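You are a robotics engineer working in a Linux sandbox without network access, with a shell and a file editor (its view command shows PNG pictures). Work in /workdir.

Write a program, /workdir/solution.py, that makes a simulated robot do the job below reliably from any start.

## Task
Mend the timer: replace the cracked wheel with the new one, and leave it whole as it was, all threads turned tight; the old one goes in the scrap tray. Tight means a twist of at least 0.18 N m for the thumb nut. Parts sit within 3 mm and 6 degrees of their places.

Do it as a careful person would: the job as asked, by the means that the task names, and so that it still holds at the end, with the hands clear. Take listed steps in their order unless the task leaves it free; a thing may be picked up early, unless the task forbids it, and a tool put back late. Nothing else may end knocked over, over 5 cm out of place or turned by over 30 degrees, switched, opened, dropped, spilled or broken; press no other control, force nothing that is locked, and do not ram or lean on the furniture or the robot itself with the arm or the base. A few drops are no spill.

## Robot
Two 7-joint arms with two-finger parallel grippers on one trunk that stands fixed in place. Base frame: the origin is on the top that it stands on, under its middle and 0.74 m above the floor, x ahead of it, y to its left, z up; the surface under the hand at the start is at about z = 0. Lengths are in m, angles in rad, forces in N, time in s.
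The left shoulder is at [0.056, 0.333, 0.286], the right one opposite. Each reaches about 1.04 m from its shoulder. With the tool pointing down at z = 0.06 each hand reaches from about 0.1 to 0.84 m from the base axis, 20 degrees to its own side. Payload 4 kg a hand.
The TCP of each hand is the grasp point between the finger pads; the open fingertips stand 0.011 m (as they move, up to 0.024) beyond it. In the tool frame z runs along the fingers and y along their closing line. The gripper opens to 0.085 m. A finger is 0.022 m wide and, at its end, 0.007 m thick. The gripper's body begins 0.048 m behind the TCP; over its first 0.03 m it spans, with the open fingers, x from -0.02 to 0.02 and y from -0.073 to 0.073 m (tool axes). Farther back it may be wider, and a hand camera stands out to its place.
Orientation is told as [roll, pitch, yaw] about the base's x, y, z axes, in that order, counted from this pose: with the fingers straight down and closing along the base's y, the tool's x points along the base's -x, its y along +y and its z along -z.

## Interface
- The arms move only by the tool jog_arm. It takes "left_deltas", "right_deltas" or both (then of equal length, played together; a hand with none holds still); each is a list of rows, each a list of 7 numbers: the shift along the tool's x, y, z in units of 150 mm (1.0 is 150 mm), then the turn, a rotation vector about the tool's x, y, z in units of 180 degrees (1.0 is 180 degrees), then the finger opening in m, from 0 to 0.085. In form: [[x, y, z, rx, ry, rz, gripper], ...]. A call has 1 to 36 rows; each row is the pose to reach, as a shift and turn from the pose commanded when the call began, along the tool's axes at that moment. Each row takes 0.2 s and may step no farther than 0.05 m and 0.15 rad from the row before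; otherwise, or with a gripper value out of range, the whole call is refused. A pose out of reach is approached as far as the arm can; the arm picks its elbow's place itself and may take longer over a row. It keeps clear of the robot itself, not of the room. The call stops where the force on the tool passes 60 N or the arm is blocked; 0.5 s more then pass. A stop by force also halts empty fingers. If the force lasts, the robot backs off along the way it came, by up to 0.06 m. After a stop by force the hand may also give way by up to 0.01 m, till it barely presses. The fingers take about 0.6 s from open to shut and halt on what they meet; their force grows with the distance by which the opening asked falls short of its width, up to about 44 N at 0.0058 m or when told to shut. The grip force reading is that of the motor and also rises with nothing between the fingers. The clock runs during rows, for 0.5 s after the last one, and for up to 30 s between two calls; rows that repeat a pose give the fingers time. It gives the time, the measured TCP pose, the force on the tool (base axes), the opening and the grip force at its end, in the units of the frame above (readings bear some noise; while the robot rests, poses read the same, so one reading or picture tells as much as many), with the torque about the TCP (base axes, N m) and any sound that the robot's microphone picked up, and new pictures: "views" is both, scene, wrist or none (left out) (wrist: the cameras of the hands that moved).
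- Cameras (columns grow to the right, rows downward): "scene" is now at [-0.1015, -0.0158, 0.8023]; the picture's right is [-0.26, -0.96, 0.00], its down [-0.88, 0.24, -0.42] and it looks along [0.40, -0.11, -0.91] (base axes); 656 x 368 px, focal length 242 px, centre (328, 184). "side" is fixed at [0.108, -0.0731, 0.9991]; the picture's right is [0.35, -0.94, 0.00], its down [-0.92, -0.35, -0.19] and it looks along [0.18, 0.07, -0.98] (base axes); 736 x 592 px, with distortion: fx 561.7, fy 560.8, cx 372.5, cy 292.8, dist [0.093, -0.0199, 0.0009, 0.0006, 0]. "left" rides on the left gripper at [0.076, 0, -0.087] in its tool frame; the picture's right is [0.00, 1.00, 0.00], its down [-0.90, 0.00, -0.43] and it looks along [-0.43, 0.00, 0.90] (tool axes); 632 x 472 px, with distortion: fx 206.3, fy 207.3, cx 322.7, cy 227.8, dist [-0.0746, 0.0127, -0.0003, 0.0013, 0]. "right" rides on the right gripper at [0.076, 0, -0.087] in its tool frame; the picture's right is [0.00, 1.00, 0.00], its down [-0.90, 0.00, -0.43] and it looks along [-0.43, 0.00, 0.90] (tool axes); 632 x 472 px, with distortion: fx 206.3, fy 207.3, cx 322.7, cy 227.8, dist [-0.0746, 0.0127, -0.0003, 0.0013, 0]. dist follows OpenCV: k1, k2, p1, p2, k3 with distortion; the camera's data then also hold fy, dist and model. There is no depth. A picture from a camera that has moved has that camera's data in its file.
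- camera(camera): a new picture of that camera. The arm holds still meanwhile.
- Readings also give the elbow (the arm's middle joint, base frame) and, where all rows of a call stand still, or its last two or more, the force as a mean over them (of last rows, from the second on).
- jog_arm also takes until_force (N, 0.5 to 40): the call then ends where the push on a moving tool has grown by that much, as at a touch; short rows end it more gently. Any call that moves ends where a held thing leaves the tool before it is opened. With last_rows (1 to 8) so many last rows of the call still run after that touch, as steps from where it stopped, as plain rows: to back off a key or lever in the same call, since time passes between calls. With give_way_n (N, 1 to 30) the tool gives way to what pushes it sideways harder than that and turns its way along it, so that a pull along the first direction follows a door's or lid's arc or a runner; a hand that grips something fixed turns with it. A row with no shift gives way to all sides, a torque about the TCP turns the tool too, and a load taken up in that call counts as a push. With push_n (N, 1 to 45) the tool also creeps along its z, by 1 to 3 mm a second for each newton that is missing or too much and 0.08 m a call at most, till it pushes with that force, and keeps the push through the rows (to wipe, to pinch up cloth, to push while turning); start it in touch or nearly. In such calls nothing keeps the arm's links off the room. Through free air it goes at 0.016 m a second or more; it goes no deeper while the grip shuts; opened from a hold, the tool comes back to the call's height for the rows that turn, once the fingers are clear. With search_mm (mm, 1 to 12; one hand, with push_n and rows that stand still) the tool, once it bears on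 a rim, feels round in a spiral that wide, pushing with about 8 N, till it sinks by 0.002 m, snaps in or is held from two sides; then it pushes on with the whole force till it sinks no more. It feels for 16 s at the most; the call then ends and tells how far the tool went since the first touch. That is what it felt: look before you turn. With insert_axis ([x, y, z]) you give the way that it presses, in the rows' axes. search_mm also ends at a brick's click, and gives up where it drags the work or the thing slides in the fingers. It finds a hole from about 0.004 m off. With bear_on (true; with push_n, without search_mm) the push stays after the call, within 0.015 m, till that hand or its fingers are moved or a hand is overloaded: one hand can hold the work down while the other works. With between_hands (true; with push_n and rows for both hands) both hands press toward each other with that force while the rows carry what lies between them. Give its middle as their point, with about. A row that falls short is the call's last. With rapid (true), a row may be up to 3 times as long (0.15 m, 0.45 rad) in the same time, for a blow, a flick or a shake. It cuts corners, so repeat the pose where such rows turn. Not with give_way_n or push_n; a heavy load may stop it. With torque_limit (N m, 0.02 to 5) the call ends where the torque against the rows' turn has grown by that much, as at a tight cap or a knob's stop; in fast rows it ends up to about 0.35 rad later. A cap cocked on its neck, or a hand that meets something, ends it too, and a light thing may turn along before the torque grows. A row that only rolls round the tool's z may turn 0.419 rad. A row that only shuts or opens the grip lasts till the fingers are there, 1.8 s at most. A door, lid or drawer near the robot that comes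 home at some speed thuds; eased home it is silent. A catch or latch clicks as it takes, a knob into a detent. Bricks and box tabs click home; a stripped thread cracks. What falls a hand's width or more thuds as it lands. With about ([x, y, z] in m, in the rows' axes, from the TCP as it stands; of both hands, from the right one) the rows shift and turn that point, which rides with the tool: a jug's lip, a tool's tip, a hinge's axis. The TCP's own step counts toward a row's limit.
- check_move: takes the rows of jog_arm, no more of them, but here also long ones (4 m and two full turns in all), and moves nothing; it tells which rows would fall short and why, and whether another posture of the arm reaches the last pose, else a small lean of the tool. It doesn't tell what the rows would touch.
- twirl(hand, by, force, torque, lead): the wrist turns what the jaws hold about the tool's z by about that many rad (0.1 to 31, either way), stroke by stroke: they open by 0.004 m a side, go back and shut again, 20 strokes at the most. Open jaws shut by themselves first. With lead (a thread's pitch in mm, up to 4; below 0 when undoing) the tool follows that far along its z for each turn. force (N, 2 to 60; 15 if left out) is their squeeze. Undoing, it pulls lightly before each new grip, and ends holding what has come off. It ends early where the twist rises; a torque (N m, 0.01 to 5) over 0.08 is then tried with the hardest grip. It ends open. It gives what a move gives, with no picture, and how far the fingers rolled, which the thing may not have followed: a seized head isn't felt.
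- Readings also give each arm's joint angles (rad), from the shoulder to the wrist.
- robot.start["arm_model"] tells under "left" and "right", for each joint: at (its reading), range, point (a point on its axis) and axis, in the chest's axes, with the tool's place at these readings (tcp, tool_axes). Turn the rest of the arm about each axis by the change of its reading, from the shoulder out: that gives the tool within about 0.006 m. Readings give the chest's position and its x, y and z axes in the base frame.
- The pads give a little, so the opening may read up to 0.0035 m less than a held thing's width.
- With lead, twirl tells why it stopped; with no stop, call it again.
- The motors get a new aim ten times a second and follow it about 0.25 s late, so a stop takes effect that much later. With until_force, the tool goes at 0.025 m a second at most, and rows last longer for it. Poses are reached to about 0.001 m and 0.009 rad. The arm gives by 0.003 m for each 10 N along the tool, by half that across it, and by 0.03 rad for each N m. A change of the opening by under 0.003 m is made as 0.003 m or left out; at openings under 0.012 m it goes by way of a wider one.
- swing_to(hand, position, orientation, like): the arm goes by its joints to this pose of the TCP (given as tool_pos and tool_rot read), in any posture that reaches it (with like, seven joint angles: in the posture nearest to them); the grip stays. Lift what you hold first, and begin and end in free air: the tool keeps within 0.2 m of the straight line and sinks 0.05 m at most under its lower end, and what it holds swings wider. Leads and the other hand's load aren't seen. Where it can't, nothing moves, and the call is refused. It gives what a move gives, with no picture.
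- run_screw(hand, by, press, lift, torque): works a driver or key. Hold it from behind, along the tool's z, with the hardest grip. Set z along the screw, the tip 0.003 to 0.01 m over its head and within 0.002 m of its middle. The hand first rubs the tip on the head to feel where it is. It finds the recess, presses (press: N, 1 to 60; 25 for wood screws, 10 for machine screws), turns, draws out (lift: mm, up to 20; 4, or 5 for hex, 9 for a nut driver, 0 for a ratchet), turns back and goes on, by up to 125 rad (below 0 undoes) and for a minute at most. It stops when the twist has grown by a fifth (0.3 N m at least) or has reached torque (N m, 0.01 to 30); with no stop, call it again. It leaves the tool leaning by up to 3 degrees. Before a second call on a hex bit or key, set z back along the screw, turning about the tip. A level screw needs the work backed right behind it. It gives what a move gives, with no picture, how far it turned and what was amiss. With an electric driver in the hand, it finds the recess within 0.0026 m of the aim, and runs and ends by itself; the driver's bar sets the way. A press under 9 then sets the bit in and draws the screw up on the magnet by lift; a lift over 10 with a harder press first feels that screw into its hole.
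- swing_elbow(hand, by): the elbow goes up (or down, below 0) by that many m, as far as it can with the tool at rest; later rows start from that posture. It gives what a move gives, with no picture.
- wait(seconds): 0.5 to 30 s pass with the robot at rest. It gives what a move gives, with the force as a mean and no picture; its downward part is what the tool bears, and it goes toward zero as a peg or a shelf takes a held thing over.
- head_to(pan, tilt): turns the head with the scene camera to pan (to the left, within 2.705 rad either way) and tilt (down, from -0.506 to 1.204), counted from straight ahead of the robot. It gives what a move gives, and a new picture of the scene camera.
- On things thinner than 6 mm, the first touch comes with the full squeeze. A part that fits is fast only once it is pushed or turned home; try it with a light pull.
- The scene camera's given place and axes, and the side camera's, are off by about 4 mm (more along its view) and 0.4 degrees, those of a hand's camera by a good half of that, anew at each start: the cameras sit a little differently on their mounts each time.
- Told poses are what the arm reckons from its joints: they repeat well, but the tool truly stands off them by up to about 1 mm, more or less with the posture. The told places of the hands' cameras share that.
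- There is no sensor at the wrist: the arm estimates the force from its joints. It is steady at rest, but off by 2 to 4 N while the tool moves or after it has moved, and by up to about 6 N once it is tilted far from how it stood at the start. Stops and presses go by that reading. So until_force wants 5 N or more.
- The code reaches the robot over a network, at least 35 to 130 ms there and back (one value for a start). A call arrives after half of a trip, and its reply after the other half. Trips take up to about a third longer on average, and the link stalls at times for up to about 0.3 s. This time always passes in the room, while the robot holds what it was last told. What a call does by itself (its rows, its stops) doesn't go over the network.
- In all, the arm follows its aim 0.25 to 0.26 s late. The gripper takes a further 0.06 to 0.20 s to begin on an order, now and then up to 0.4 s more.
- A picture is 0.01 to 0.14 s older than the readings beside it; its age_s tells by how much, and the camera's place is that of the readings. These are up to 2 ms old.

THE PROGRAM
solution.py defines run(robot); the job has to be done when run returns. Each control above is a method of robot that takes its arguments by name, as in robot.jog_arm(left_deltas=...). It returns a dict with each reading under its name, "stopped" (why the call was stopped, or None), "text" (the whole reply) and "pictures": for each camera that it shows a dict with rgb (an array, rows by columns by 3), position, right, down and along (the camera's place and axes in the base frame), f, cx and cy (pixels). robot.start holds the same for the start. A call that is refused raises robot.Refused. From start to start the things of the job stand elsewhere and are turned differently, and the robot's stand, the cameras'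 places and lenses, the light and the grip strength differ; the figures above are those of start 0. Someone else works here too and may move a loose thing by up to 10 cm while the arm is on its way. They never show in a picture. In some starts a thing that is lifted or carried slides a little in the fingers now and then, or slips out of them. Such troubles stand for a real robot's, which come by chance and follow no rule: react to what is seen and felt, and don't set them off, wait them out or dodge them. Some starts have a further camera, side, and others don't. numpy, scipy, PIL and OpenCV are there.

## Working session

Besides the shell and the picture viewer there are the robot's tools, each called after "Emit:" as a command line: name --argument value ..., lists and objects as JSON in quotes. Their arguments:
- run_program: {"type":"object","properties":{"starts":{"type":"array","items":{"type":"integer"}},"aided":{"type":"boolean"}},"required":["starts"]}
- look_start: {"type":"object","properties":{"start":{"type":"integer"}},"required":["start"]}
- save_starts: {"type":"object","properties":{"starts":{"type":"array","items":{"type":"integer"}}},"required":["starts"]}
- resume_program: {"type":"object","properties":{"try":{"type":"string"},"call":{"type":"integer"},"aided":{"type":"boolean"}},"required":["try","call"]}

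Start 0 reads:
t: 0.0
left_tool_pos: [0.4441, 0.3139, 0.297]
left_tool_rot: [-0.002, 0.0, 0.002]
left_contact_force: [0.0, 0.0, 0.0]
left_moment: [-0.01, 0.0, -0.01]
left_width: 0.0853
left_finger_force: 0.1
left_joint angles: [-0.864, 0.663, -1.56, 1.639, 0.663, 1.511, 2.398]
left_elbow: [0.2159, 0.531, 0.6209]
right_tool_pos: [0.4521, -0.0837, 0.3076]
right_tool_rot: [0.0, 0.0, 0.0]
right_contact_force: [0.0, 0.1, 0.0]
right_moment: [0.09, 0.03, -0.06]
right_width: 0.0853
right_finger_force: 0.0
right_joint angles: [0.298, 0.408, -0.398, 1.375, 0.157, 1.389, 2.445]
right_elbow: [0.2191, -0.2871, 0.673]
chest position: [-0.0001, -0.0001, 0.2859]
chest axes: [[1.0, -0.0004, 0.0], [0.0004, 1.0, 0.0], [0.0, 0.0, 1.0]]
head pan, tilt: [-0.265, 1.141]
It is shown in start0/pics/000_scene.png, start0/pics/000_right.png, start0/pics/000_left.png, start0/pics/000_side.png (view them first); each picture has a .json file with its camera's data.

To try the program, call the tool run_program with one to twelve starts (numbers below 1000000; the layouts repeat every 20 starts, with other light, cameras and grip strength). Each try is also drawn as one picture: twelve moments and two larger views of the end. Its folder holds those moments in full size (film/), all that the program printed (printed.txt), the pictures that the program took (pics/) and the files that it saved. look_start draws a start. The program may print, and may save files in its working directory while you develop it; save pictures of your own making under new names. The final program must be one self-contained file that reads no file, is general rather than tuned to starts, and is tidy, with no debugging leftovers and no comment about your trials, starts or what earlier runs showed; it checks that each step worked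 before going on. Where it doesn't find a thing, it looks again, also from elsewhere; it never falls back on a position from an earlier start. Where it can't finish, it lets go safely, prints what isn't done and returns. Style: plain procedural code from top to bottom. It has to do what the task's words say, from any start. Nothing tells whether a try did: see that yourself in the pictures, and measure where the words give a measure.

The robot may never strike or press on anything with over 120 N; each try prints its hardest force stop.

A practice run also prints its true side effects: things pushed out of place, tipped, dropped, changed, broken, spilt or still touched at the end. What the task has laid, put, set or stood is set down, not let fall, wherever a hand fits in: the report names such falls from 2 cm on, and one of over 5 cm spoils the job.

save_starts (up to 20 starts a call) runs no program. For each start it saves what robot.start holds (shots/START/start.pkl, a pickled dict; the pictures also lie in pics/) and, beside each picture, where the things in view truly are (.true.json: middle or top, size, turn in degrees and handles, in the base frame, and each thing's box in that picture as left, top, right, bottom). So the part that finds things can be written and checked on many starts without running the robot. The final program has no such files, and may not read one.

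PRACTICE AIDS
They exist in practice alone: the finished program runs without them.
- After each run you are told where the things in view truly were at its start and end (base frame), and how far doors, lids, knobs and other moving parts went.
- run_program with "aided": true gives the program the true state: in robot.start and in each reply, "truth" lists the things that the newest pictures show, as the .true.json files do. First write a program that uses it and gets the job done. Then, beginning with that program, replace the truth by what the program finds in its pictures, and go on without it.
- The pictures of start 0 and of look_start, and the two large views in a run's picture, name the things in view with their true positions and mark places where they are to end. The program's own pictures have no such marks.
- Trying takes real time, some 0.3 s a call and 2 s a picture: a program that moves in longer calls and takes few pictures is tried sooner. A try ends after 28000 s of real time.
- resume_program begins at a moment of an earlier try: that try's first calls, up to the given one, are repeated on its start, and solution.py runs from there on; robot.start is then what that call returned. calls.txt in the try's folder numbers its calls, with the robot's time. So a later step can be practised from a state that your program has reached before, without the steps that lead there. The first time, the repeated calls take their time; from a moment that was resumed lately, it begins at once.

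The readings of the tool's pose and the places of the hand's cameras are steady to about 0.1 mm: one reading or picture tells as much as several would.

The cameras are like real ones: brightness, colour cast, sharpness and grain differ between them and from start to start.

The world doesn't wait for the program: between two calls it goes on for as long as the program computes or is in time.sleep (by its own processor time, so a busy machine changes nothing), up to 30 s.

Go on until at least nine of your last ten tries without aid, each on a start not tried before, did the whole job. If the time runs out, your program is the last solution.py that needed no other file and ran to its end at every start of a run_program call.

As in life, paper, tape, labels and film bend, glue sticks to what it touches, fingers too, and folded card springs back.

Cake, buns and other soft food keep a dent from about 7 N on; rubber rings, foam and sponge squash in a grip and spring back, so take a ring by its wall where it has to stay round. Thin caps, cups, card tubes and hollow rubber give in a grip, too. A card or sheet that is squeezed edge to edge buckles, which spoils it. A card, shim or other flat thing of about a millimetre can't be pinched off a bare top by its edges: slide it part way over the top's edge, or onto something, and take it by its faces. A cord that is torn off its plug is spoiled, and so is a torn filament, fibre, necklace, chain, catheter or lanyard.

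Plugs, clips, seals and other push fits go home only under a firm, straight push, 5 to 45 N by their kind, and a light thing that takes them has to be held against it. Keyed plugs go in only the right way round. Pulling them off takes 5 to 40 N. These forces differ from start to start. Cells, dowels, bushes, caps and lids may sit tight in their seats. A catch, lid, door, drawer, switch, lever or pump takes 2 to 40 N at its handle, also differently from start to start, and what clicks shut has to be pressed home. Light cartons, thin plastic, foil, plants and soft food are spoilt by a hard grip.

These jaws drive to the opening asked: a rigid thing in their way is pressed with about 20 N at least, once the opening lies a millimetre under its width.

```bash
cd /workdir; ls -laR . | head -60; nproc; free -g; python3 -c "import cv2, scipy, numpy; print(cv2.__version__, scipy.__version__, numpy.__version__)"; for f in start0/pics/*.json; do echo $f; cat $f; echo; done
```

```text
.:
total 16
drwxr-xr-x  4 agent agent 4096 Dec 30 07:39 .
drwxr-xr-x 22 root  root  4096 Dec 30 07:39 ..
drwxr-xr-x  2 agent agent 4096 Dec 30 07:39 pics
drwxr-xr-x  3 agent agent 4096 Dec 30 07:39 start0

./pics:
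total 8
drwxr-xr-x 2 agent agent 4096 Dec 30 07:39 .
drwxr-xr-x 4 agent agent 4096 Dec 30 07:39 ..

./start0:
total 12
drwxr-xr-x 3 agent agent 4096 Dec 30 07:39 .
drwxr-xr-x 4 agent agent 4096 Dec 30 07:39 ..
drwxr-xr-x 2 agent agent 4096 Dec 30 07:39 pics

./start0/pics:
total 1768
drwxr-xr-x 2 agent agent   4096 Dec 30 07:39 .
drwxr-xr-x 3 agent agent   4096 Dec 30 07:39 ..
-rw-r--r-- 1 agent agent    274 Jan  1  1970 000_left.json
-rw-r--r-- 1 agent agent 376264 Jan  1  1970 000_left.png
-rw-r--r-- 1 agent agent    275 Jan  1  1970 000_right.json
-rw-r--r-- 1 agent agent 411550 Jan  1  1970 000_right.png
-rw-r--r-- 1 agent agent    201 Jan  1  1970 000_scene.json
-rw-r--r-- 1 agent agent 327632 Jan  1  1970 000_scene.png
-rw-r--r-- 1 agent agent    274 Jan  1  1970 000_side.json
-rw-r--r-- 1 agent agent 665032 Jan  1  1970 000_side.png
2
               total        used        free      shared  buff/cache   available
Mem:               3           0           3           0           0           3
Swap:              0           0           0
4.12.0 1.16.1 2.3.5
start0/pics/000_left.json
{"position": [0.368, 0.3134, 0.3842], "right": [-0.0015, 1.0, -0.001], "down": [0.9033, 0.0018, 0.4291], "along": [0.4291, -0.0003, -0.9033], "f": 206.3, "cx": 322.7, "cy": 227.8, "fy": 207.3, "dist": [-0.0746, 0.0127, -0.0003, 0.0013, 0], "model": "radial", "age_s": 0.023}
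start0/pics/000_right.json
{"position": [0.3756, -0.0838, 0.3944], "right": [0.0006, 1.0, 0.0001], "down": [0.9034, -0.0007, 0.4288], "along": [0.4288, -0.0002, -0.9034], "f": 206.3, "cx": 322.7, "cy": 227.8, "fy": 207.3, "dist": [-0.0746, 0.0127, -0.0003, 0.0013, 0], "model": "radial", "age_s": 0.02}
start0/pics/000_scene.json
{"position": [-0.1015, -0.0158, 0.8023], "right": [-0.2625, -0.9649, 0.0], "down": [-0.8774, 0.2387, -0.4162], "along": [0.4016, -0.1093, -0.9093], "f": 241.6, "cx": 328.0, "cy": 184.0, "age_s": 0.037}
start0/pics/000_side.json
{"position": [0.108, -0.0731, 0.9991], "right": [0.3527, -0.9357, 0.0], "down": [-0.9189, -0.3464, -0.1888], "along": [0.1767, 0.0666, -0.982], "f": 561.7, "cx": 372.5, "cy": 292.8, "fy": 560.8, "dist": [0.093, -0.0199, 0.0009, 0.0006, 0], "model": "radial", "age_s": 0.053}
```

View /workdir/start0/pics/000_scene.png

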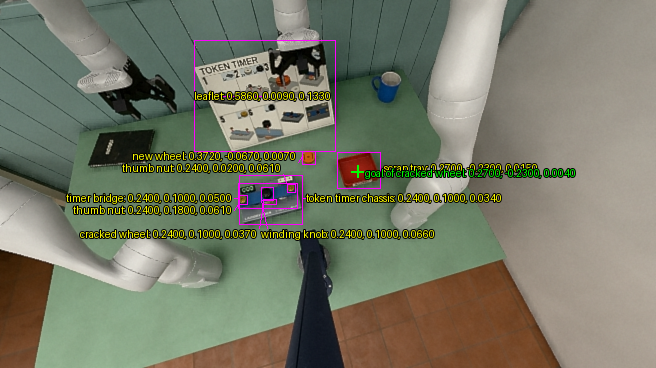

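View /workdir/start0/pics/000_right.png

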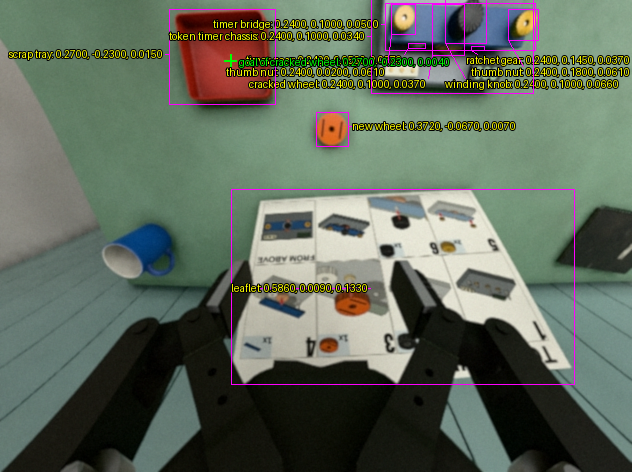

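View /workdir/start0/pics/000_left.png

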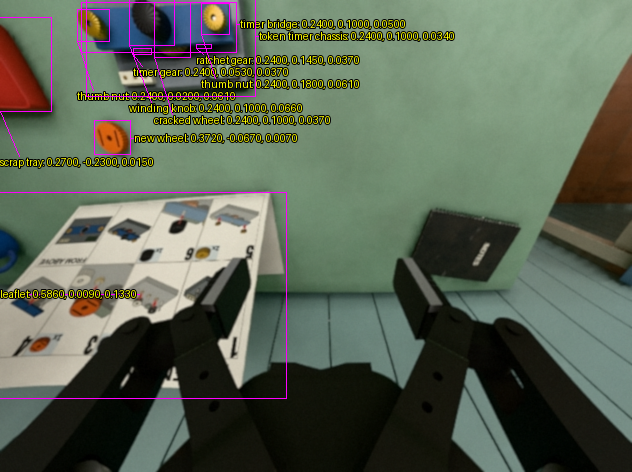

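View /workdir/start0/pics/000_side.png

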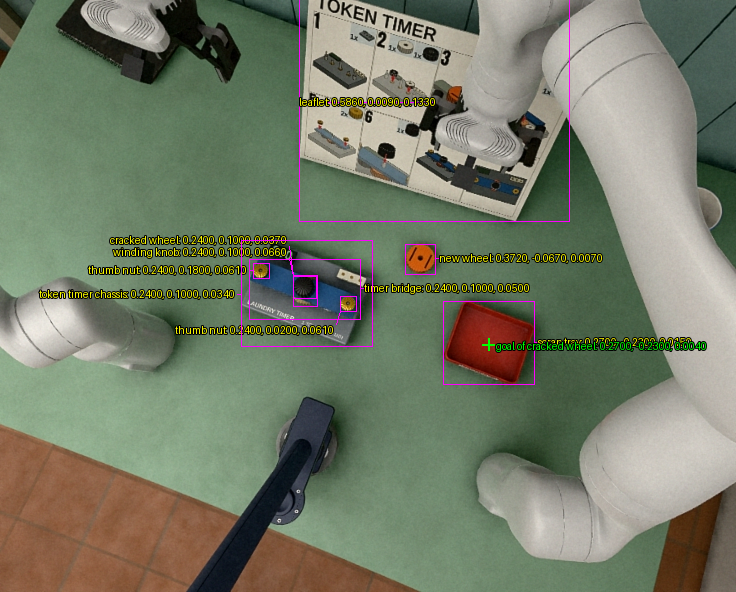

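Emit:
save_starts --starts '[0,1,2,3,4,5,6,7,8,9,10,11,12,13,14,15,16,17,18,19]'

```text
shots/0: start.pkl, pics/000_scene.true.json, pics/000_right.true.json, pics/000_left.true.json, pics/000_side.true.json
shots/1: start.pkl, pics/000_scene.true.json, pics/000_right.true.json, pics/000_left.true.json, pics/000_side.true.json
shots/2: start.pkl, pics/000_scene.true.json, pics/000_right.true.json, pics/000_left.true.json, pics/000_side.true.json
shots/3: start.pkl, pics/000_scene.true.json, pics/000_right.true.json, pics/000_left.true.json, pics/000_side.true.json
shots/4: start.pkl, pics/000_scene.true.json, pics/000_right.true.json, pics/000_left.true.json, pics/000_side.true.json
shots/5: start.pkl, pics/000_scene.true.json, pics/000_right.true.json, pics/000_left.true.json, pics/000_side.true.json
shots/6: start.pkl, pics/000_scene.true.json, pics/000_right.true.json, pics/000_left.true.json, pics/000_side.true.json
shots/7: start.pkl, pics/000_scene.true.json, pics/000_right.true.json, pics/000_left.true.json, pics/000_side.true.json
shots/8: start.pkl, pics/000_scene.true.json, pics/000_right.true.json, pics/000_left.true.json, pics/000_side.true.json
shots/9: start.pkl, pics/000_scene.true.json, pics/000_right.true.json, pics/000_left.true.json, pics/000_side.true.json
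shots/10: start.pkl, pics/000_scene.true.json, pics/000_right.true.json, pics/000_left.true.json, pics/000_side.true.json
shots/11: start.pkl, pics/000_scene.true.json, pics/000_right.true.json, pics/000_left.true.json, pics/000_side.true.json
shots/12: start.pkl, pics/000_scene.true.json, pics/000_right.true.json, pics/000_left.true.json, pics/000_side.true.json
shots/13: start.pkl, pics/000_scene.true.json, pics/000_right.true.json, pics/000_left.true.json, pics/000_side.true.json
shots/14: start.pkl, pics/000_scene.true.json, pics/000_right.true.json, pics/000_left.true.json, pics/000_side.true.json
shots/15: start.pkl, pics/000_scene.true.json, pics/000_right.true.json, pics/000_left.true.json, pics/000_side.true.json
shots/16: start.pkl, pics/000_scene.true.json, pics/000_right.true.json, pics/000_left.true.json, pics/000_side.true.json
shots/17: start.pkl, pics/000_scene.true.json, pics/000_right.true.json, pics/000_left.true.json, pics/000_side.true.json
shots/18: start.pkl, pics/000_scene.true.json, pics/000_right.true.json, pics/000_left.true.json, pics/000_side.true.json
shots/19: start.pkl, pics/000_scene.true.json, pics/000_right.true.json, pics/000_left.true.json, pics/000_side.true.json
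```

```bash
cd /workdir; ls shots/0 shots/0/pics; cat shots/0/pics/000_right.true.json; echo; python3 -c "
import pickle
s=pickle.load(open('shots/0/start.pkl','rb'))
for k,v in s.items():
    if k=='pictures':
        for c,p in v.items(): print(c,{a:(b if a!='rgb' else b.shape) for a,b in p.items()})
    else: print(k,':',v)
"
```

```text
shots/0:
pics
start.pkl

shots/0/pics:
000_left.json
000_left.png
000_left.true.json
000_right.json
000_right.png
000_right.true.json
000_scene.json
000_scene.png
000_scene.true.json
000_side.json
000_side.png
000_side.true.json
{"time_s": 0.0, "things": [{"name": "timer bridge", "centre": [0.24, 0.1, 0.05], "size": [0.19, 0.04, 0.008], "yaw": -90.0, "tilt": 0, "foot_top_z": [0.046, 0.054], "box": [385, 3, 535, 50]}, {"name": "ratchet gear", "centre": [0.24, 0.145, 0.037], "size": [0.036, 0.036, 0.014], "yaw": -90.0, "tilt": 0, "foot_top_z": [0.03, 0.044], "box": [471, 46, 484, 50]}, {"name": "new wheel", "centre": [0.372, -0.067, 0.007], "size": [0.052, 0.052, 0.014], "yaw": 174.0, "tilt": 0, "foot_top_z": [0.0, 0.014], "box": [316, 112, 348, 146]}, {"name": "timer gear", "centre": [0.24, 0.053, 0.037], "size": [0.04, 0.04, 0.014], "yaw": -90.0, "tilt": 0, "foot_top_z": [0.03, 0.044], "box": [408, 43, 425, 48]}, {"name": "thumb nut", "centre": [0.24, 0.18, 0.061], "size": [0.026, 0.025, 0.014], "yaw": -90.0, "tilt": 0, "foot_top_z": [0.054, 0.068], "box": [508, 9, 538, 40]}, {"name": "thumb nut", "centre": [0.24, 0.02, 0.061], "size": [0.026, 0.025, 0.014], "yaw": -90.0, "tilt": 0, "foot_top_z": [0.054, 0.068], "box": [391, 4, 415, 34]}, {"name": "winding knob", "centre": [0.24, 0.1, 0.066], "size": [0.036, 0.035, 0.022], "yaw": -90.0, "tilt": 0, "foot_top_z": [0.055, 0.077], "box": [445, -2, 486, 43]}, {"name": "cracked wheel", "centre":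 [0.24, 0.1, 0.037], "size": [0.052, 0.052, 0.014], "yaw": -90.0, "tilt": 0, "foot_top_z": [0.03, 0.044], "box": [432, 4, 464, 55]}, {"name": "meter scrap", "top": [0.27, -0.23, 0.004], "size": [0.124, 0.104], "yaw": -90.0}, {"name": "leaflet", "centre": [0.586, 0.009, 0.133], "size": [0.42, 0.193, 0.265], "yaw": -87.0, "tilt": 0, "foot_top_z": [0.0, 0.265], "box": [231, 189, 574, 384]}, {"name": "scrap tray", "centre": [0.27, -0.23, 0.015], "size": [0.13, 0.11, 0.03], "yaw": -90.0, "tilt": 0, "foot_top_z": [0.0, 0.03], "box": [169, 9, 275, 104]}, {"name": "token timer chassis", "centre": [0.24, 0.1, 0.034], "size": [0.2, 0.13, 0.067], "yaw": -90.0, "tilt": 0, "foot_top_z": [0.0, 0.067], "box": [371, -23, 533, 93]}]}
stopped : None
text : t: 0.0
left_tool_pos: [0.4441, 0.3139, 0.297]
left_tool_rot: [-0.002, 0.0, 0.002]
left_contact_force: [0.0, 0.0, 0.0]
left_moment: [-0.01, 0.0, -0.01]
left_width: 0.0853
left_finger_force: 0.1
left_joint angles: [-0.864, 0.663, -1.56, 1.639, 0.663, 1.511, 2.398]
left_elbow: [0.2159, 0.531, 0.6209]
right_tool_pos: [0.4521, -0.0837, 0.3076]
right_tool_rot: [0.0, 0.0, 0.0]
right_contact_force: [0.0, 0.1, 0.0]
right_moment: [0.09, 0.03, -0.06]
right_width: 0.0853
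right_finger_force: 0.0
right_joint angles: [0.298, 0.408, -0.398, 1.375, 0.157, 1.389, 2.445]
right_elbow: [0.2191, -0.2871, 0.673]
chest position: [-0.0001, -0.0001, 0.2859]
chest axes: [[1.0, -0.0004, 0.0], [0.0004, 1.0, 0.0], [0.0, 0.0, 1.0]]
head pan, tilt: [-0.265, 1.141]
t : 0.0
left_tool_pos : [0.4441, 0.3139, 0.297]
left_tool_rot : [-0.002, 0.0, 0.002]
left_contact_force : [0.0, 0.0, 0.0]
left_moment : [-0.01, 0.0, -0.01]
left_width : 0.0853
left_finger_force : 0.1
left_joint angles : [-0.864, 0.663, -1.56, 1.639, 0.663, 1.511, 2.398]
left_elbow : [0.2159, 0.531, 0.6209]
right_tool_pos : [0.4521, -0.0837, 0.3076]
right_tool_rot : [0.0, 0.0, 0.0]
right_contact_force : [0.0, 0.1, 0.0]
right_moment : [0.09, 0.03, -0.06]
right_width : 0.0853
right_finger_force : 0.0
right_joint angles : [0.298, 0.408, -0.398, 1.375, 0.157, 1.389, 2.445]
right_elbow : [0.2191, -0.2871, 0.673]
chest position : [-0.0001, -0.0001, 0.2859]
chest axes : [[1.0, -0.0004, 0.0], [0.0004, 1.0, 0.0], [0.0, 0.0, 1.0]]
head pan, tilt : [-0.265, 1.141]
scene {'position': array([-0.1015, -0.0158,  0.8023]), 'right': array([-0.2625, -0.9649,  0.    ]), 'down': array([-0.8774,  0.2387, -0.4162]), 'along': array([ 0.4016, -0.1093, -0.9093]), 'f': 241.6, 'cx': 328.0, 'cy': 184.0, 'age_s': 0.037, 'rgb': (368, 656, 3)}
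right {'position': array([ 0.3756, -0.0838,  0.3944]), 'right': array([6.e-04, 1.e+00, 1.e-04]), 'down': array([ 9.034e-01, -7.000e-04,  4.288e-01]), 'along': array([ 4.288e-01, -2.000e-04, -9.034e-01]), 'f': 206.3, 'cx': 322.7, 'cy': 227.8, 'fy': 207.3, 'dist': array([-0.0746,  0.0127, -0.0003,  0.0013,  0.    ]), 'model': 'radial', 'age_s': 0.02, 'rgb': (472, 632, 3)}
left {'position': array([0.368 , 0.3134, 0.3842]), 'right': array([-0.0015,  1.    , -0.001 ]), 'down': array([0.9033, 0.0018, 0.4291]), 'along': array([ 4.291e-01, -3.000e-04, -9.033e-01]), 'f': 206.3, 'cx': 322.7, 'cy': 227.8, 'fy': 207.3, 'dist': array([-0.0746,  0.0127, -0.0003,  0.0013,  0.    ]), 'model': 'radial', 'age_s': 0.023, 'rgb': (472, 632, 3)}
side {'position': array([ 0.108 , -0.0731,  0.9991]), 'right': array([ 0.3527, -0.9357,  0.    ]), 'down': array([-0.9189, -0.3464, -0.1888]), 'along': array([ 0.1767,  0.0666, -0.982 ]), 'f': 561.7, 'cx': 372.5, 'cy': 292.8, 'fy': 560.8, 'dist': array([ 0.093 , -0.0199,  0.0009,  0.0006,  0.    ]), 'model': 'radial', 'age_s': 0.053, 'rgb': (592, 736, 3)}
arm_model : {'left': {'at': [-0.86324, 0.66305, -1.56102, 1.63834, 0.66288, 1.51093, 2.39843], 'range': [[-3.05433, 3.05433], [-2.19911, 2.19911], [-3.05433, 3.05433], [0.03491, 2.53073], [-3.05433, 3.05433], [-2.04204, 2.04204], [-3.05433, 3.05433]], 'point': [[0.06, 0.33, -0.1283], [0.0559, 0.3335, 0.0], [0.1353, 0.436, 0.1658], [0.2162, 0.5306, 0.3356], [0.3664, 0.3862, 0.3271], [0.4443, 0.3146, 0.3209], [0.444, 0.3143, 0.1534]], 'axis': [[0.0, 0.0, -1.0], [-0.7599, 0.65, 0.0], [0.4001, 0.4678, 0.7881], [0.5048, 0.6052, -0.6155], [0.7361, -0.6743, -0.0592], [0.6754, 0.7375, -0.0016], [-0.0007, -0.0015, -1.0]], 'slides': [False, False, False, False, False, False, False], 'tcp': [0.444, 0.314, 0.0114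], 'tool_axes': [[-1.0, -0.0018, 0.0007], [-0.0018, 1.0, -0.0015], [-0.0007, -0.0015, -1.0]]}, 'right': {'at': [0.29932, 0.40841, -0.39863, 1.37532, 0.15708, 1.38963, 2.44468], 'range': [[-3.05433, 3.05433], [-2.19911, 2.19911], [-3.05433, 3.05433], [0.03491, 2.53073], [-3.05433, 3.05433], [-2.04204, 2.04204], [-3.05433, 3.05433]], 'point': [[0.06, -0.33, -0.1283], [0.0616, -0.3351, 0.0], [0.1433, -0.3166, 0.1931], [0.2193, -0.287, 0.3872], [0.3726, -0.1505, 0.3504], [0.4524, -0.0835, 0.3313], [0.4521, -0.0834, 0.1638]], 'axis': [[0.0, 0.0, 1.0], [-0.2948, 0.9556, 0.0], [-0.3796, -0.1171, -0.9177], [-0.612, 0.7757, 0.1542], [-0.7543, -0.6311, 0.1809], [-0.6417, 0.767, 0.0004], [0.0009, 0.0002, 1.0]], 'slides': [False, False, False, False, False, False, False], 'tcp': [0.452, -0.0835, 0.0218], 'tool_axes': [[-1.0, 0.0003, 0.0009], [0.0003, 1.0, -0.0002], [-0.0009, -0.0002, -1.0]]}}
```

```bash
cd /workdir; cat > /tmp/lay.py <<'E'
import json,glob,pickle
for s in range(20):
    th={}
    for f in glob.glob(f'shots/{s}/pics/*.true.json'):
        for t in json.load(open(f))['things']:
            th[(t['name'],tuple(t.get('centre',t.get('top'))))]=t
    st=pickle.load(open(f'shots/{s}/start.pkl','rb'))
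    print('==',s,list(st['pictures']),st['left_tool_pos'],st['right_tool_pos'],st['left_tool_rot'],st['right_tool_rot'],st['chest position'],st['head pan, tilt'])
    for k in sorted(th):
        t=th[k]; print('   ',k[0],k[1],t['size'],t['yaw'],t.get('tilt'), t.get('handles',''))
E
python3 /tmp/lay.py
```

```text
== 0 ['scene', 'right', 'left', 'side'] [0.4441, 0.3139, 0.297] [0.4521, -0.0837, 0.3076] [-0.002, 0.0, 0.002] [0.0, 0.0, 0.0] [-0.0001, -0.0001, 0.2859] [-0.265, 1.141]
    cracked wheel (0.24, 0.1, 0.037) [0.052, 0.052, 0.014] -90.0 0 
    leaflet (0.586, 0.009, 0.133) [0.42, 0.193, 0.265] -87.0 0 
    meter scrap (0.27, -0.23, 0.004) [0.124, 0.104] -90.0 None 
    new wheel (0.372, -0.067, 0.007) [0.052, 0.052, 0.014] 174.0 0 
    ratchet gear (0.24, 0.145, 0.037) [0.036, 0.036, 0.014] -90.0 0 
    scrap tray (0.27, -0.23, 0.015) [0.13, 0.11, 0.03] -90.0 0 
    thumb nut (0.24, 0.02, 0.061) [0.026, 0.025, 0.014] -90.0 0 
    thumb nut (0.24, 0.18, 0.061) [0.026, 0.025, 0.014] -90.0 0 
    timer bridge (0.24, 0.1, 0.05) [0.19, 0.04, 0.008] -90.0 0 
    timer gear (0.24, 0.053, 0.037) [0.04, 0.04, 0.014] -90.0 0 
    token timer chassis (0.24, 0.1, 0.034) [0.2, 0.13, 0.067] -90.0 0 
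    winding knob (0.24, 0.1, 0.066) [0.036, 0.035, 0.022] -90.0 0 
== 1 ['scene', 'right', 'left', 'side'] [0.4532, 0.2987, 0.2568] [0.4421, -0.1274, 0.2467] [0.002, -0.002, -0.004] [0.002, -0.002, 0.002] [-0.0001, 0.0, 0.2858] [-0.049, 1.108]
    cracked wheel (0.29, 0.1, 0.037) [0.052, 0.052, 0.014] -90.0 0 
    leaflet (0.521, 0.179, 0.133) [0.42, 0.193, 0.265] -84.0 0 
    meter scrap (0.32, -0.23, 0.004) [0.124, 0.104] -90.0 None 
    new wheel (0.274, -0.071, 0.007) [0.052, 0.052, 0.014] 118.0 0 
    porch mug (0.65, -0.45, 0.048) [0.116, 0.078, 0.095] 50.0 0 [[0.684, -0.409, 0.056]]
    scrap tray (0.32, -0.23, 0.015) [0.13, 0.11, 0.03] -90.0 0 
    thumb nut (0.29, 0.02, 0.061) [0.026, 0.025, 0.014] -90.0 0 
    thumb nut (0.29, 0.18, 0.061) [0.026, 0.025, 0.014] -90.0 0 
    timer bridge (0.29, 0.1, 0.05) [0.19, 0.04, 0.008] -90.0 0 
    timer gear (0.29, 0.053, 0.037) [0.04, 0.04, 0.014] -90.0 0 
    token timer chassis (0.29, 0.1, 0.034) [0.2, 0.13, 0.067] -90.0 0 
    winding knob (0.29, 0.1, 0.066) [0.036, 0.035, 0.022] -90.0 0 
== 2 ['scene', 'right', 'left', 'side'] [0.5189, 0.2625, 0.266] [0.4323, -0.157, 0.269] [0.0, 0.0, 0.002] [0.0, -0.002, 0.0] [-0.0002, 0.0, 0.2859] [0.108, 1.115]
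    cracked wheel (0.29, 0.1, 0.037) [0.052, 0.052, 0.014] -90.0 0 
    leaflet (0.552, 0.04, 0.133) [0.42, 0.193, 0.265] -102.0 0 
    meter scrap (0.32, -0.23, 0.004) [0.124, 0.104] -90.0 None 
    new wheel (0.275, -0.1, 0.007) [0.052, 0.052, 0.014] -89.0 0 
    porch mug (0.65, -0.45, 0.048) [0.116, 0.078, 0.095] 50.0 0 [[0.684, -0.409, 0.056]]
    ratchet gear (0.29, 0.145, 0.037) [0.036, 0.036, 0.014] -90.0 0 
    scrap tray (0.32, -0.23, 0.015) [0.13, 0.11, 0.03] -90.0 0 
    thumb nut (0.29, 0.02, 0.061) [0.026, 0.025, 0.014] -90.0 0 
    thumb nut (0.29, 0.18, 0.061) [0.026, 0.025, 0.014] -90.0 0 
    timer bridge (0.29, 0.1, 0.05) [0.19, 0.04, 0.008] -90.0 0 
    timer gear (0.29, 0.053, 0.037) [0.04, 0.04, 0.014] -90.0 0 
    token timer chassis (0.29, 0.1, 0.034) [0.2, 0.13, 0.067] -90.0 0 
    winding knob (0.29, 0.1, 0.066) [0.036, 0.035, 0.022] -90.0 0 
== 3 ['scene', 'right', 'left', 'side'] [0.4883, 0.2375, 0.321] [0.4419, -0.1276, 0.3064] [0.0, 0.002, -0.002] [0.0, 0.0, -0.002] [0.0001, 0.0001, 0.2857] [0.077, 1.148]
    cracked wheel (0.29, 0.1, 0.037) [0.052, 0.052, 0.014] -90.0 0 
    leaflet (0.558, 0.199, 0.133) [0.42, 0.193, 0.265] -80.0 0 
    meter scrap (0.32, -0.23, 0.004) [0.124, 0.104] -90.0 None 
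    new wheel (0.202, -0.06, 0.007) [0.052, 0.052, 0.014] 115.0 0 
    ratchet gear (0.29, 0.145, 0.037) [0.036, 0.036, 0.014] -90.0 0 
    scrap tray (0.32, -0.23, 0.015) [0.13, 0.11, 0.03] -90.0 0 
    thumb nut (0.29, 0.02, 0.061) [0.026, 0.025, 0.014] -90.0 0 
    thumb nut (0.29, 0.18, 0.061) [0.026, 0.025, 0.014] -90.0 0 
    timer bridge (0.29, 0.1, 0.05) [0.19, 0.04, 0.008] -90.0 0 
    timer gear (0.29, 0.053, 0.037) [0.04, 0.04, 0.014] -90.0 0 
    token timer chassis (0.29, 0.1, 0.034) [0.2, 0.13, 0.067] -90.0 0 
    winding knob (0.29, 0.1, 0.066) [0.036, 0.035, 0.022] -90.0 0 
== 4 ['scene', 'right', 'left', 'side'] [0.4503, 0.4348, 0.33] [0.375, -0.0229, 0.3315] [0.0, 0.0, 0.002] [-0.002, 0.001, 0.0] [0.0, -0.0001, 0.2858] [-0.065, 1.103]
    cracked wheel (0.29, 0.15, 0.037) [0.052, 0.052, 0.014] -90.0 0 
    leaflet (0.64, 0.035, 0.133) [0.42, 0.193, 0.265] -89.0 0 
    meter scrap (0.383, -0.088, 0.004) [0.124, 0.104] 96.0 None 
    new wheel (0.214, -0.055, 0.007) [0.052, 0.052, 0.014] 167.0 0 
    repairs book (0.65, 0.67, 0.007) [0.155, 0.21, 0.013] -10.0 0 
    scrap tray (0.383, -0.088, 0.015) [0.13, 0.11, 0.03] 96.0 0 
    thumb nut (0.29, 0.07, 0.061) [0.026, 0.025, 0.014] -90.0 0 
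    thumb nut (0.29, 0.23, 0.061) [0.026, 0.025, 0.014] -90.0 0 
    timer bridge (0.29, 0.15, 0.05) [0.19, 0.04, 0.008] -90.0 0 
    token timer chassis (0.29, 0.15, 0.034) [0.2, 0.13, 0.067] -90.0 0 
    winding knob (0.29, 0.15, 0.066) [0.036, 0.035, 0.022] -90.0 0 
== 5 ['scene', 'right', 'left', 'side'] [0.4782, 0.2571, 0.255] [0.496, -0.222, 0.2753] [0.0, 0.0, -0.002] [0.002, -0.002, 0.0] [0.0001, -0.0002, 0.2858] [-0.03, 1.164]
    cracked wheel (0.24, 0.05, 0.037) [0.052, 0.052, 0.014] -90.0 0 
    leaflet (0.558, 0.026, 0.133) [0.42, 0.193, 0.265] -83.0 0 
    meter scrap (0.324, -0.177, 0.004) [0.124, 0.104] -155.0 None 
    new wheel (0.111, -0.076, 0.007) [0.052, 0.052, 0.014] 106.0 0 
    porch mug (0.6, -0.5, 0.048) [0.116, 0.078, 0.095] 50.0 0 [[0.634, -0.459, 0.056]]
    ratchet gear (0.24, 0.095, 0.037) [0.036, 0.036, 0.014] -90.0 0 
    repairs book (0.6, 0.57, 0.007) [0.155, 0.21, 0.013] -10.0 0 
    scrap tray (0.324, -0.177, 0.015) [0.13, 0.11, 0.03] -155.0 0 
    thumb nut (0.24, -0.03, 0.061) [0.026, 0.025, 0.014] -90.0 0 
    thumb nut (0.24, 0.13, 0.061) [0.026, 0.025, 0.014] -90.0 0 
    timer bridge (0.24, 0.05, 0.05) [0.19, 0.04, 0.008] -90.0 0 
    timer gear (0.24, 0.003, 0.037) [0.04, 0.04, 0.014] -90.0 0 
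    token timer chassis (0.24, 0.05, 0.034) [0.2, 0.13, 0.067] -90.0 0 
    winding knob (0.24, 0.05, 0.066) [0.036, 0.035, 0.022] -90.0 0 
== 6 ['scene', 'right', 'left', 'side'] [0.5074, 0.4046, 0.2928] [0.3751, -0.0293, 0.3211] [0.0, 0.0, -0.002] [0.0, 0.0, -0.002] [0.0002, 0.0001, 0.2857] [-0.63, 1.129]
    cracked wheel (0.24, 0.1, 0.037) [0.052, 0.052, 0.014] -90.0 0 
    leaflet (0.472, 0.018, 0.133) [0.42, 0.193, 0.265] -84.0 0 
    meter scrap (0.185, -0.172, 0.004) [0.124, 0.104] -8.0 None 
    new wheel (0.121, 0.054, 0.007) [0.052, 0.052, 0.014] 138.0 0 
    ratchet gear (0.24, 0.145, 0.037) [0.036, 0.036, 0.014] -90.0 0 
    repairs book (0.6, 0.62, 0.007) [0.155, 0.21, 0.013] -10.0 0 
    scrap tray (0.185, -0.172, 0.015) [0.13, 0.11, 0.03] -8.0 0 
    thumb nut (0.24, 0.02, 0.061) [0.026, 0.025, 0.014] -90.0 0 
    thumb nut (0.24, 0.18, 0.061) [0.026, 0.025, 0.014] -90.0 0 
    timer bridge (0.24, 0.1, 0.05) [0.19, 0.04, 0.008] -90.0 0 
    timer gear (0.24, 0.053, 0.037) [0.04, 0.04, 0.014] -90.0 0 
    token timer chassis (0.24, 0.1, 0.034) [0.2, 0.13, 0.067] -90.0 0 
    winding knob (0.24, 0.1, 0.066) [0.036, 0.035, 0.022] -90.0 0 
== 7 ['scene', 'right', 'left', 'side'] [0.538, 0.3511, 0.2896] [0.3751, -0.0265, 0.2978] [0.0, 0.0, -0.002] [0.0, 0.0, 0.0] [0.0, -0.0, 0.2858] [0.019, 1.122]
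    cracked wheel (0.29, 0.1, 0.037) [0.052, 0.052, 0.014] -90.0 0 
    leaflet (0.623, 0.073, 0.133) [0.42, 0.193, 0.265] -87.0 0 
    meter scrap (0.214, -0.12, 0.004) [0.124, 0.104] 162.0 None 
    new wheel (0.409, 0.114, 0.007) [0.052, 0.052, 0.014] -4.0 0 
    ratchet gear (0.29, 0.145, 0.037) [0.036, 0.036, 0.014] -90.0 0 
    repairs book (0.65, 0.62, 0.007) [0.155, 0.21, 0.013] -10.0 0 
    scrap tray (0.214, -0.12, 0.015) [0.13, 0.11, 0.03] 162.0 0 
    thumb nut (0.29, 0.02, 0.061) [0.026, 0.025, 0.014] -90.0 0 
    thumb nut (0.29, 0.18, 0.061) [0.026, 0.025, 0.014] -90.0 0 
    timer bridge (0.29, 0.1, 0.05) [0.19, 0.04, 0.008] -90.0 0 
    timer gear (0.29, 0.053, 0.037) [0.04, 0.04, 0.014] -90.0 0 
    token timer chassis (0.29, 0.1, 0.034) [0.2, 0.13, 0.067] -90.0 0 
    winding knob (0.29, 0.1, 0.066) [0.036, 0.035, 0.022] -90.0 0 
== 8 ['scene', 'right', 'left', 'side'] [0.4811, 0.2532, 0.2907] [0.4476, -0.1061, 0.2565] [0.0, 0.0, 0.001] [0.0, 0.0, -0.002] [0.0001, -0.0002, 0.2859] [-0.08, 1.201]
    cracked wheel (0.29, 0.1, 0.037) [0.052, 0.052, 0.014] -90.0 0 
    leaflet (0.514, 0.17, 0.133) [0.42, 0.193, 0.265] -96.0 0 
    meter scrap (0.349, -0.134, 0.004) [0.124, 0.104] 164.0 None 
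    new wheel (0.158, -0.143, 0.007) [0.052, 0.052, 0.014] 127.0 0 
    ratchet gear (0.29, 0.145, 0.037) [0.036, 0.036, 0.014] -90.0 0 
    scrap tray (0.349, -0.134, 0.015) [0.13, 0.11, 0.03] 164.0 0 
    thumb nut (0.29, 0.02, 0.061) [0.026, 0.025, 0.014] -90.0 0 
    thumb nut (0.29, 0.18, 0.061) [0.026, 0.025, 0.014] -90.0 0 
    timer bridge (0.29, 0.1, 0.05) [0.19, 0.04, 0.008] -90.0 0 
    timer gear (0.29, 0.053, 0.037) [0.04, 0.04, 0.014] -90.0 0 
    token timer chassis (0.29, 0.1, 0.034) [0.2, 0.13, 0.067] -90.0 0 
    winding knob (0.29, 0.1, 0.066) [0.036, 0.035, 0.022] -90.0 0 
== 9 ['scene', 'right', 'left', 'side'] [0.4517, 0.3038, 0.339] [0.3744, -0.0391, 0.2753] [0.0, -0.005, 0.004] [0.0, 0.0, 0.0] [0.0, -0.0001, 0.2858] [0.014, 1.091]
    cracked wheel (0.29, 0.15, 0.037) [0.052, 0.052, 0.014] -90.0 0 
    leaflet (0.534, 0.153, 0.133) [0.42, 0.193, 0.265] -97.0 0 
    meter scrap (0.32, -0.18, 0.004) [0.124, 0.104] -90.0 None 
    new wheel (0.197, -0.118, 0.007) [0.052, 0.052, 0.014] -20.0 0 
    scrap tray (0.32, -0.18, 0.015) [0.13, 0.11, 0.03] -90.0 0 
    thumb nut (0.29, 0.07, 0.061) [0.026, 0.025, 0.014] -90.0 0 
    thumb nut (0.29, 0.23, 0.061) [0.026, 0.025, 0.014] -90.0 0 
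    timer bridge (0.29, 0.15, 0.05) [0.19, 0.04, 0.008] -90.0 0 
    timer gear (0.29, 0.103, 0.037) [0.04, 0.04, 0.014] -90.0 0 
    token timer chassis (0.29, 0.15, 0.034) [0.2, 0.13, 0.067] -90.0 0 
    winding knob (0.29, 0.15, 0.066) [0.036, 0.035, 0.022] -90.0 0 
== 10 ['scene', 'right', 'left', 'side'] [0.5255, 0.4281, 0.3093] [0.5357, -0.092, 0.2557] [0.0, 0.0, 0.0] [0.0, 0.0, -0.002] [0.0002, 0.0, 0.2859] [-0.227, 1.201]
    cracked wheel (0.29, 0.1, 0.037) [0.052, 0.052, 0.014] -90.0 0 
    leaflet (0.635, 0.236, 0.133) [0.42, 0.193, 0.265] -94.0 0 
    meter scrap (0.306, -0.198, 0.004) [0.124, 0.104] -131.0 None 
    new wheel (0.43, 0.087, 0.007) [0.052, 0.052, 0.014] 86.0 0 
    porch mug (0.65, -0.45, 0.048) [0.116, 0.078, 0.095] 50.0 0 [[0.684, -0.409, 0.056]]
    ratchet gear (0.29, 0.145, 0.037) [0.036, 0.036, 0.014] -90.0 0 
    repairs book (0.65, 0.62, 0.007) [0.155, 0.21, 0.013] -10.0 0 
    scrap tray (0.306, -0.198, 0.015) [0.13, 0.11, 0.03] -131.0 0 
    thumb nut (0.29, 0.02, 0.061) [0.026, 0.025, 0.014] -90.0 0 
    thumb nut (0.29, 0.18, 0.061) [0.026, 0.025, 0.014] -90.0 0 
    timer bridge (0.29, 0.1, 0.05) [0.19, 0.04, 0.008] -90.0 0 
    timer gear (0.29, 0.053, 0.037) [0.04, 0.04, 0.014] -90.0 0 
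    token timer chassis (0.29, 0.1, 0.034) [0.2, 0.13, 0.067] -90.0 0 
    winding knob (0.29, 0.1, 0.066) [0.036, 0.035, 0.022] -90.0 0 
== 11 ['scene', 'right', 'left', 'side'] [0.5114, 0.4464, 0.3222] [0.3743, -0.0372, 0.2913] [0.0, 0.0, -0.002] [0.0, 0.0, -0.002] [0.0001, -0.0001, 0.2857] [0.113, 1.105]
    cracked wheel (0.29, 0.15, 0.037) [0.052, 0.052, 0.014] -90.0 0 
    leaflet (0.551, 0.211, 0.133) [0.42, 0.193, 0.265] -102.0 0 
    meter scrap (0.32, -0.18, 0.004) [0.124, 0.104] -90.0 None 
    new wheel (0.28, -0.012, 0.007) [0.052, 0.052, 0.014] -61.0 0 
    ratchet gear (0.29, 0.195, 0.037) [0.036, 0.036, 0.014] -90.0 0 
    repairs book (0.65, 0.67, 0.007) [0.155, 0.21, 0.013] -10.0 0 
    scrap tray (0.32, -0.18, 0.015) [0.13, 0.11, 0.03] -90.0 0 
    thumb nut (0.29, 0.07, 0.061) [0.026, 0.025, 0.014] -90.0 0 
    thumb nut (0.29, 0.23, 0.061) [0.026, 0.025, 0.014] -90.0 0 
    timer bridge (0.29, 0.15, 0.05) [0.19, 0.04, 0.008] -90.0 0 
    timer gear (0.29, 0.103, 0.037) [0.04, 0.04, 0.014] -90.0 0 
    token timer chassis (0.29, 0.15, 0.034) [0.2, 0.13, 0.067] -90.0 0 
    winding knob (0.29, 0.15, 0.066) [0.036, 0.035, 0.022] -90.0 0 
== 12 ['scene', 'right', 'left', 'side'] [0.4809, 0.2528, 0.3119] [0.4475, -0.1065, 0.3261] [0.0, 0.0, -0.002] [-0.002, 0.0, -0.002] [-0.0, 0.0002, 0.2858] [-0.03, 1.133]
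    cracked wheel (0.24, 0.05, 0.037) [0.052, 0.052, 0.014] -90.0 0 
    leaflet (0.525, 0.078, 0.133) [0.42, 0.193, 0.265] -89.0 0 
    meter scrap (0.177, -0.137, 0.004) [0.124, 0.104] 179.0 None 
    new wheel (0.376, 0.038, 0.007) [0.052, 0.052, 0.014] 94.0 0 
    ratchet gear (0.24, 0.095, 0.037) [0.036, 0.036, 0.014] -90.0 0 
    scrap tray (0.177, -0.137, 0.015) [0.13, 0.11, 0.03] 179.0 0 
    thumb nut (0.24, -0.03, 0.061) [0.026, 0.025, 0.014] -90.0 0 
    thumb nut (0.24, 0.13, 0.061) [0.026, 0.025, 0.014] -90.0 0 
    timer bridge (0.24, 0.05, 0.05) [0.19, 0.04, 0.008] -90.0 0 
    timer gear (0.24, 0.003, 0.037) [0.04, 0.04, 0.014] -90.0 0 
    token timer chassis (0.24, 0.05, 0.034) [0.2, 0.13, 0.067] -90.0 0 
    winding knob (0.24, 0.05, 0.066) [0.036, 0.035, 0.022] -90.0 0 
== 13 ['scene', 'right', 'left', 'side'] [0.5267, 0.4474, 0.3177] [0.4538, -0.0745, 0.2671] [0.0, 0.0, 0.0] [0.0, 0.0, -0.002] [-0.0001, 0.0001, 0.2858] [0.185, 1.171]
    cracked wheel (0.24, 0.15, 0.037) [0.052, 0.052, 0.014] -90.0 0 
    leaflet (0.51, 0.068, 0.133) [0.42, 0.193, 0.265] -99.0 0 
    meter scrap (0.27, -0.18, 0.004) [0.124, 0.104] -90.0 None 
    new wheel (0.275, -0.056, 0.007) [0.052, 0.052, 0.014] 73.0 0 
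    porch mug (0.6, -0.4, 0.048) [0.116, 0.078, 0.095] 50.0 0 [[0.634, -0.359, 0.056]]
    ratchet gear (0.24, 0.195, 0.037) [0.036, 0.036, 0.014] -90.0 0 
    repairs book (0.6, 0.67, 0.007) [0.155, 0.21, 0.013] -10.0 0 
    scrap tray (0.27, -0.18, 0.015) [0.13, 0.11, 0.03] -90.0 0 
    thumb nut (0.24, 0.07, 0.061) [0.026, 0.025, 0.014] -90.0 0 
    thumb nut (0.24, 0.23, 0.061) [0.026, 0.025, 0.014] -90.0 0 
    timer bridge (0.24, 0.15, 0.05) [0.19, 0.04, 0.008] -90.0 0 
    timer gear (0.24, 0.103, 0.037) [0.04, 0.04, 0.014] -90.0 0 
    token timer chassis (0.24, 0.15, 0.034) [0.2, 0.13, 0.067] -90.0 0 
    winding knob (0.24, 0.15, 0.066) [0.036, 0.035, 0.022] -90.0 0 
== 14 ['scene', 'right', 'left', 'side'] [0.4697, 0.2745, 0.2472] [0.3662, -0.0865, 0.3437] [0.0, -0.002, 0.002] [0.0, 0.0, 0.0] [-0.0001, -0.0001, 0.2858] [-0.094, 1.082]
    cracked wheel (0.29, 0.1, 0.037) [0.052, 0.052, 0.014] -90.0 0 
    leaflet (0.533, 0.027, 0.133) [0.42, 0.193, 0.265] -91.0 0 
    meter scrap (0.32, -0.23, 0.004) [0.124, 0.104] -90.0 None 
    new wheel (0.327, -0.085, 0.007) [0.052, 0.052, 0.014] 128.0 0 
    ratchet gear (0.29, 0.145, 0.037) [0.036, 0.036, 0.014] -90.0 0 
    scrap tray (0.32, -0.23, 0.015) [0.13, 0.11, 0.03] -90.0 0 
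    thumb nut (0.29, 0.02, 0.061) [0.026, 0.025, 0.014] -90.0 0 
    thumb nut (0.29, 0.18, 0.061) [0.026, 0.025, 0.014] -90.0 0 
    timer bridge (0.29, 0.1, 0.05) [0.19, 0.04, 0.008] -90.0 0 
    timer gear (0.29, 0.053, 0.037) [0.04, 0.04, 0.014] -90.0 0 
    token timer chassis (0.29, 0.1, 0.034) [0.2, 0.13, 0.067] -90.0 0 
    winding knob (0.29, 0.1, 0.066) [0.036, 0.035, 0.022] -90.0 0 
== 15 ['scene', 'right', 'left', 'side'] [0.4601, 0.483, 0.2779] [0.3751, 0.0271, 0.2974] [-0.003, -0.002, 0.003] [0.0, 0.0, 0.0] [-0.0001, 0.0001, 0.2858] [0.559, 1.201]
    cracked wheel (0.19, 0.2, 0.037) [0.052, 0.052, 0.014] -90.0 0 
    leaflet (0.463, 0.081, 0.133) [0.42, 0.193, 0.265] -92.0 0 
    meter scrap (0.22, -0.13, 0.004) [0.124, 0.104] -90.0 None 
    new wheel (0.251, 0.011, 0.007) [0.052, 0.052, 0.014] 48.0 0 
    ratchet gear (0.19, 0.245, 0.037) [0.036, 0.036, 0.014] -90.0 0 
    repairs book (0.55, 0.72, 0.007) [0.155, 0.21, 0.013] -10.0 0 
    scrap tray (0.22, -0.13, 0.015) [0.13, 0.11, 0.03] -90.0 0 
    thumb nut (0.19, 0.12, 0.061) [0.026, 0.025, 0.014] -90.0 0 
    thumb nut (0.19, 0.28, 0.061) [0.026, 0.025, 0.014] -90.0 0 
    timer bridge (0.19, 0.2, 0.05) [0.19, 0.04, 0.008] -90.0 0 
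    timer gear (0.19, 0.153, 0.037) [0.04, 0.04, 0.014] -90.0 0 
    token timer chassis (0.19, 0.2, 0.034) [0.2, 0.13, 0.067] -90.0 0 
    winding knob (0.19, 0.2, 0.066) [0.036, 0.035, 0.022] -90.0 0 
== 16 ['scene', 'right', 'left', 'side'] [0.4449, 0.3131, 0.2932] [0.5314, -0.1133, 0.2741] [0.0, 0.0, 0.002] [0.0, -0.001, -0.002] [0.0, 0.0001, 0.2857] [0.309, 1.201]
    cracked wheel (0.19, 0.1, 0.037) [0.052, 0.052, 0.014] -90.0 0 
    leaflet (0.447, 0.07, 0.133) [0.42, 0.193, 0.265] -105.0 0 
    meter scrap (0.13, -0.142, 0.004) [0.124, 0.104] -149.0 None 
    new wheel (0.257, -0.088, 0.007) [0.052, 0.052, 0.014] 93.0 0 
    porch mug (0.55, -0.45, 0.048) [0.116, 0.078, 0.095] 50.0 0 [[0.584, -0.409, 0.056]]
    ratchet gear (0.19, 0.145, 0.037) [0.036, 0.036, 0.014] -90.0 0 
    repairs book (0.55, 0.62, 0.007) [0.155, 0.21, 0.013] -10.0 0 
    thumb nut (0.19, 0.02, 0.061) [0.026, 0.025, 0.014] -90.0 0 
    thumb nut (0.19, 0.18, 0.061) [0.026, 0.025, 0.014] -90.0 0 
    timer bridge (0.19, 0.1, 0.05) [0.19, 0.04, 0.008] -90.0 0 
    timer gear (0.19, 0.053, 0.037) [0.04, 0.04, 0.014] -90.0 0 
    token timer chassis (0.19, 0.1, 0.034) [0.2, 0.13, 0.067] -90.0 0 
    winding knob (0.19, 0.1, 0.066) [0.036, 0.035, 0.022] -90.0 0 
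== 17 ['scene', 'right', 'left', 'side'] [0.478, 0.2585, 0.2573] [0.3669, -0.0795, 0.3355] [0.001, 0.0, 0.0] [0.0, 0.002, 0.002] [-0.0001, 0.0, 0.2859] [-0.215, 1.079]
    cracked wheel (0.29, 0.1, 0.037) [0.052, 0.052, 0.014] -90.0 0 
    leaflet (0.608, 0.028, 0.133) [0.42, 0.193, 0.265] -74.0 0 
    meter scrap (0.32, -0.23, 0.004) [0.124, 0.104] -90.0 None 
    new wheel (0.356, -0.103, 0.007) [0.052, 0.052, 0.014] 35.0 0 
    scrap tray (0.32, -0.23, 0.015) [0.13, 0.11, 0.03] -90.0 0 
    thumb nut (0.29, 0.02, 0.061) [0.026, 0.025, 0.014] -90.0 0 
    thumb nut (0.29, 0.18, 0.061) [0.026, 0.025, 0.014] -90.0 0 
    timer bridge (0.29, 0.1, 0.05) [0.19, 0.04, 0.008] -90.0 0 
    timer gear (0.29, 0.053, 0.037) [0.04, 0.04, 0.014] -90.0 0 
    token timer chassis (0.29, 0.1, 0.034) [0.2, 0.13, 0.067] -90.0 0 
    winding knob (0.29, 0.1, 0.066) [0.036, 0.035, 0.022] -90.0 0 
== 18 ['scene', 'right', 'left', 'side'] [0.4719, 0.2691, 0.2505] [0.4451, -0.1159, 0.336] [0.0, 0.0, -0.002] [0.0, 0.0, -0.002] [-0.0001, 0.0002, 0.2856] [-0.401, 1.143]
    cracked wheel (0.29, 0.1, 0.037) [0.052, 0.052, 0.014] -90.0 0 
    leaflet (0.547, 0.02, 0.133) [0.42, 0.193, 0.265] -98.0 0 
    meter scrap (0.32, -0.23, 0.004) [0.124, 0.104] -90.0 None 
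    new wheel (0.321, -0.061, 0.007) [0.052, 0.052, 0.014] -123.0 0 
    ratchet gear (0.29, 0.145, 0.037) [0.036, 0.036, 0.014] -90.0 0 
    scrap tray (0.32, -0.23, 0.015) [0.13, 0.11, 0.03] -90.0 0 
    thumb nut (0.29, 0.02, 0.061) [0.026, 0.025, 0.014] -90.0 0 
    thumb nut (0.29, 0.18, 0.061) [0.026, 0.025, 0.014] -90.0 0 
    timer bridge (0.29, 0.1, 0.05) [0.19, 0.04, 0.008] -90.0 0 
    timer gear (0.29, 0.053, 0.037) [0.04, 0.04, 0.014] -90.0 0 
    token timer chassis (0.29, 0.1, 0.034) [0.2, 0.13, 0.067] -90.0 0 
    winding knob (0.29, 0.1, 0.066) [0.036, 0.035, 0.022] -90.0 0 
== 19 ['scene', 'right', 'left', 'side'] [0.4126, 0.2034, 0.3186] [0.4399, -0.1348, 0.3318] [0.0, 0.0, 0.0] [0.0, -0.002, 0.0] [-0.0, 0.0, 0.2856] [-0.037, 1.133]
    cracked wheel (0.29, 0.1, 0.037) [0.052, 0.052, 0.014] -90.0 0 
    leaflet (0.58, 0.165, 0.133) [0.42, 0.193, 0.265] -109.0 0 
    meter scrap (0.32, -0.23, 0.004) [0.124, 0.104] -90.0 None 
    new wheel (0.206, -0.11, 0.007) [0.052, 0.052, 0.014] -58.0 0 
    ratchet gear (0.29, 0.145, 0.037) [0.036, 0.036, 0.014] -90.0 0 
    scrap tray (0.32, -0.23, 0.015) [0.13, 0.11, 0.03] -90.0 0 
    thumb nut (0.29, 0.02, 0.061) [0.026, 0.025, 0.014] -90.0 0 
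    thumb nut (0.29, 0.18, 0.061) [0.026, 0.025, 0.014] -90.0 0 
    timer bridge (0.29, 0.1, 0.05) [0.19, 0.04, 0.008] -90.0 0 
    timer gear (0.29, 0.053, 0.037) [0.04, 0.04, 0.014] -90.0 0 
    token timer chassis (0.29, 0.1, 0.034) [0.2, 0.13, 0.067] -90.0 0 
    winding knob (0.29, 0.1, 0.066) [0.036, 0.035, 0.022] -90.0 0 
```

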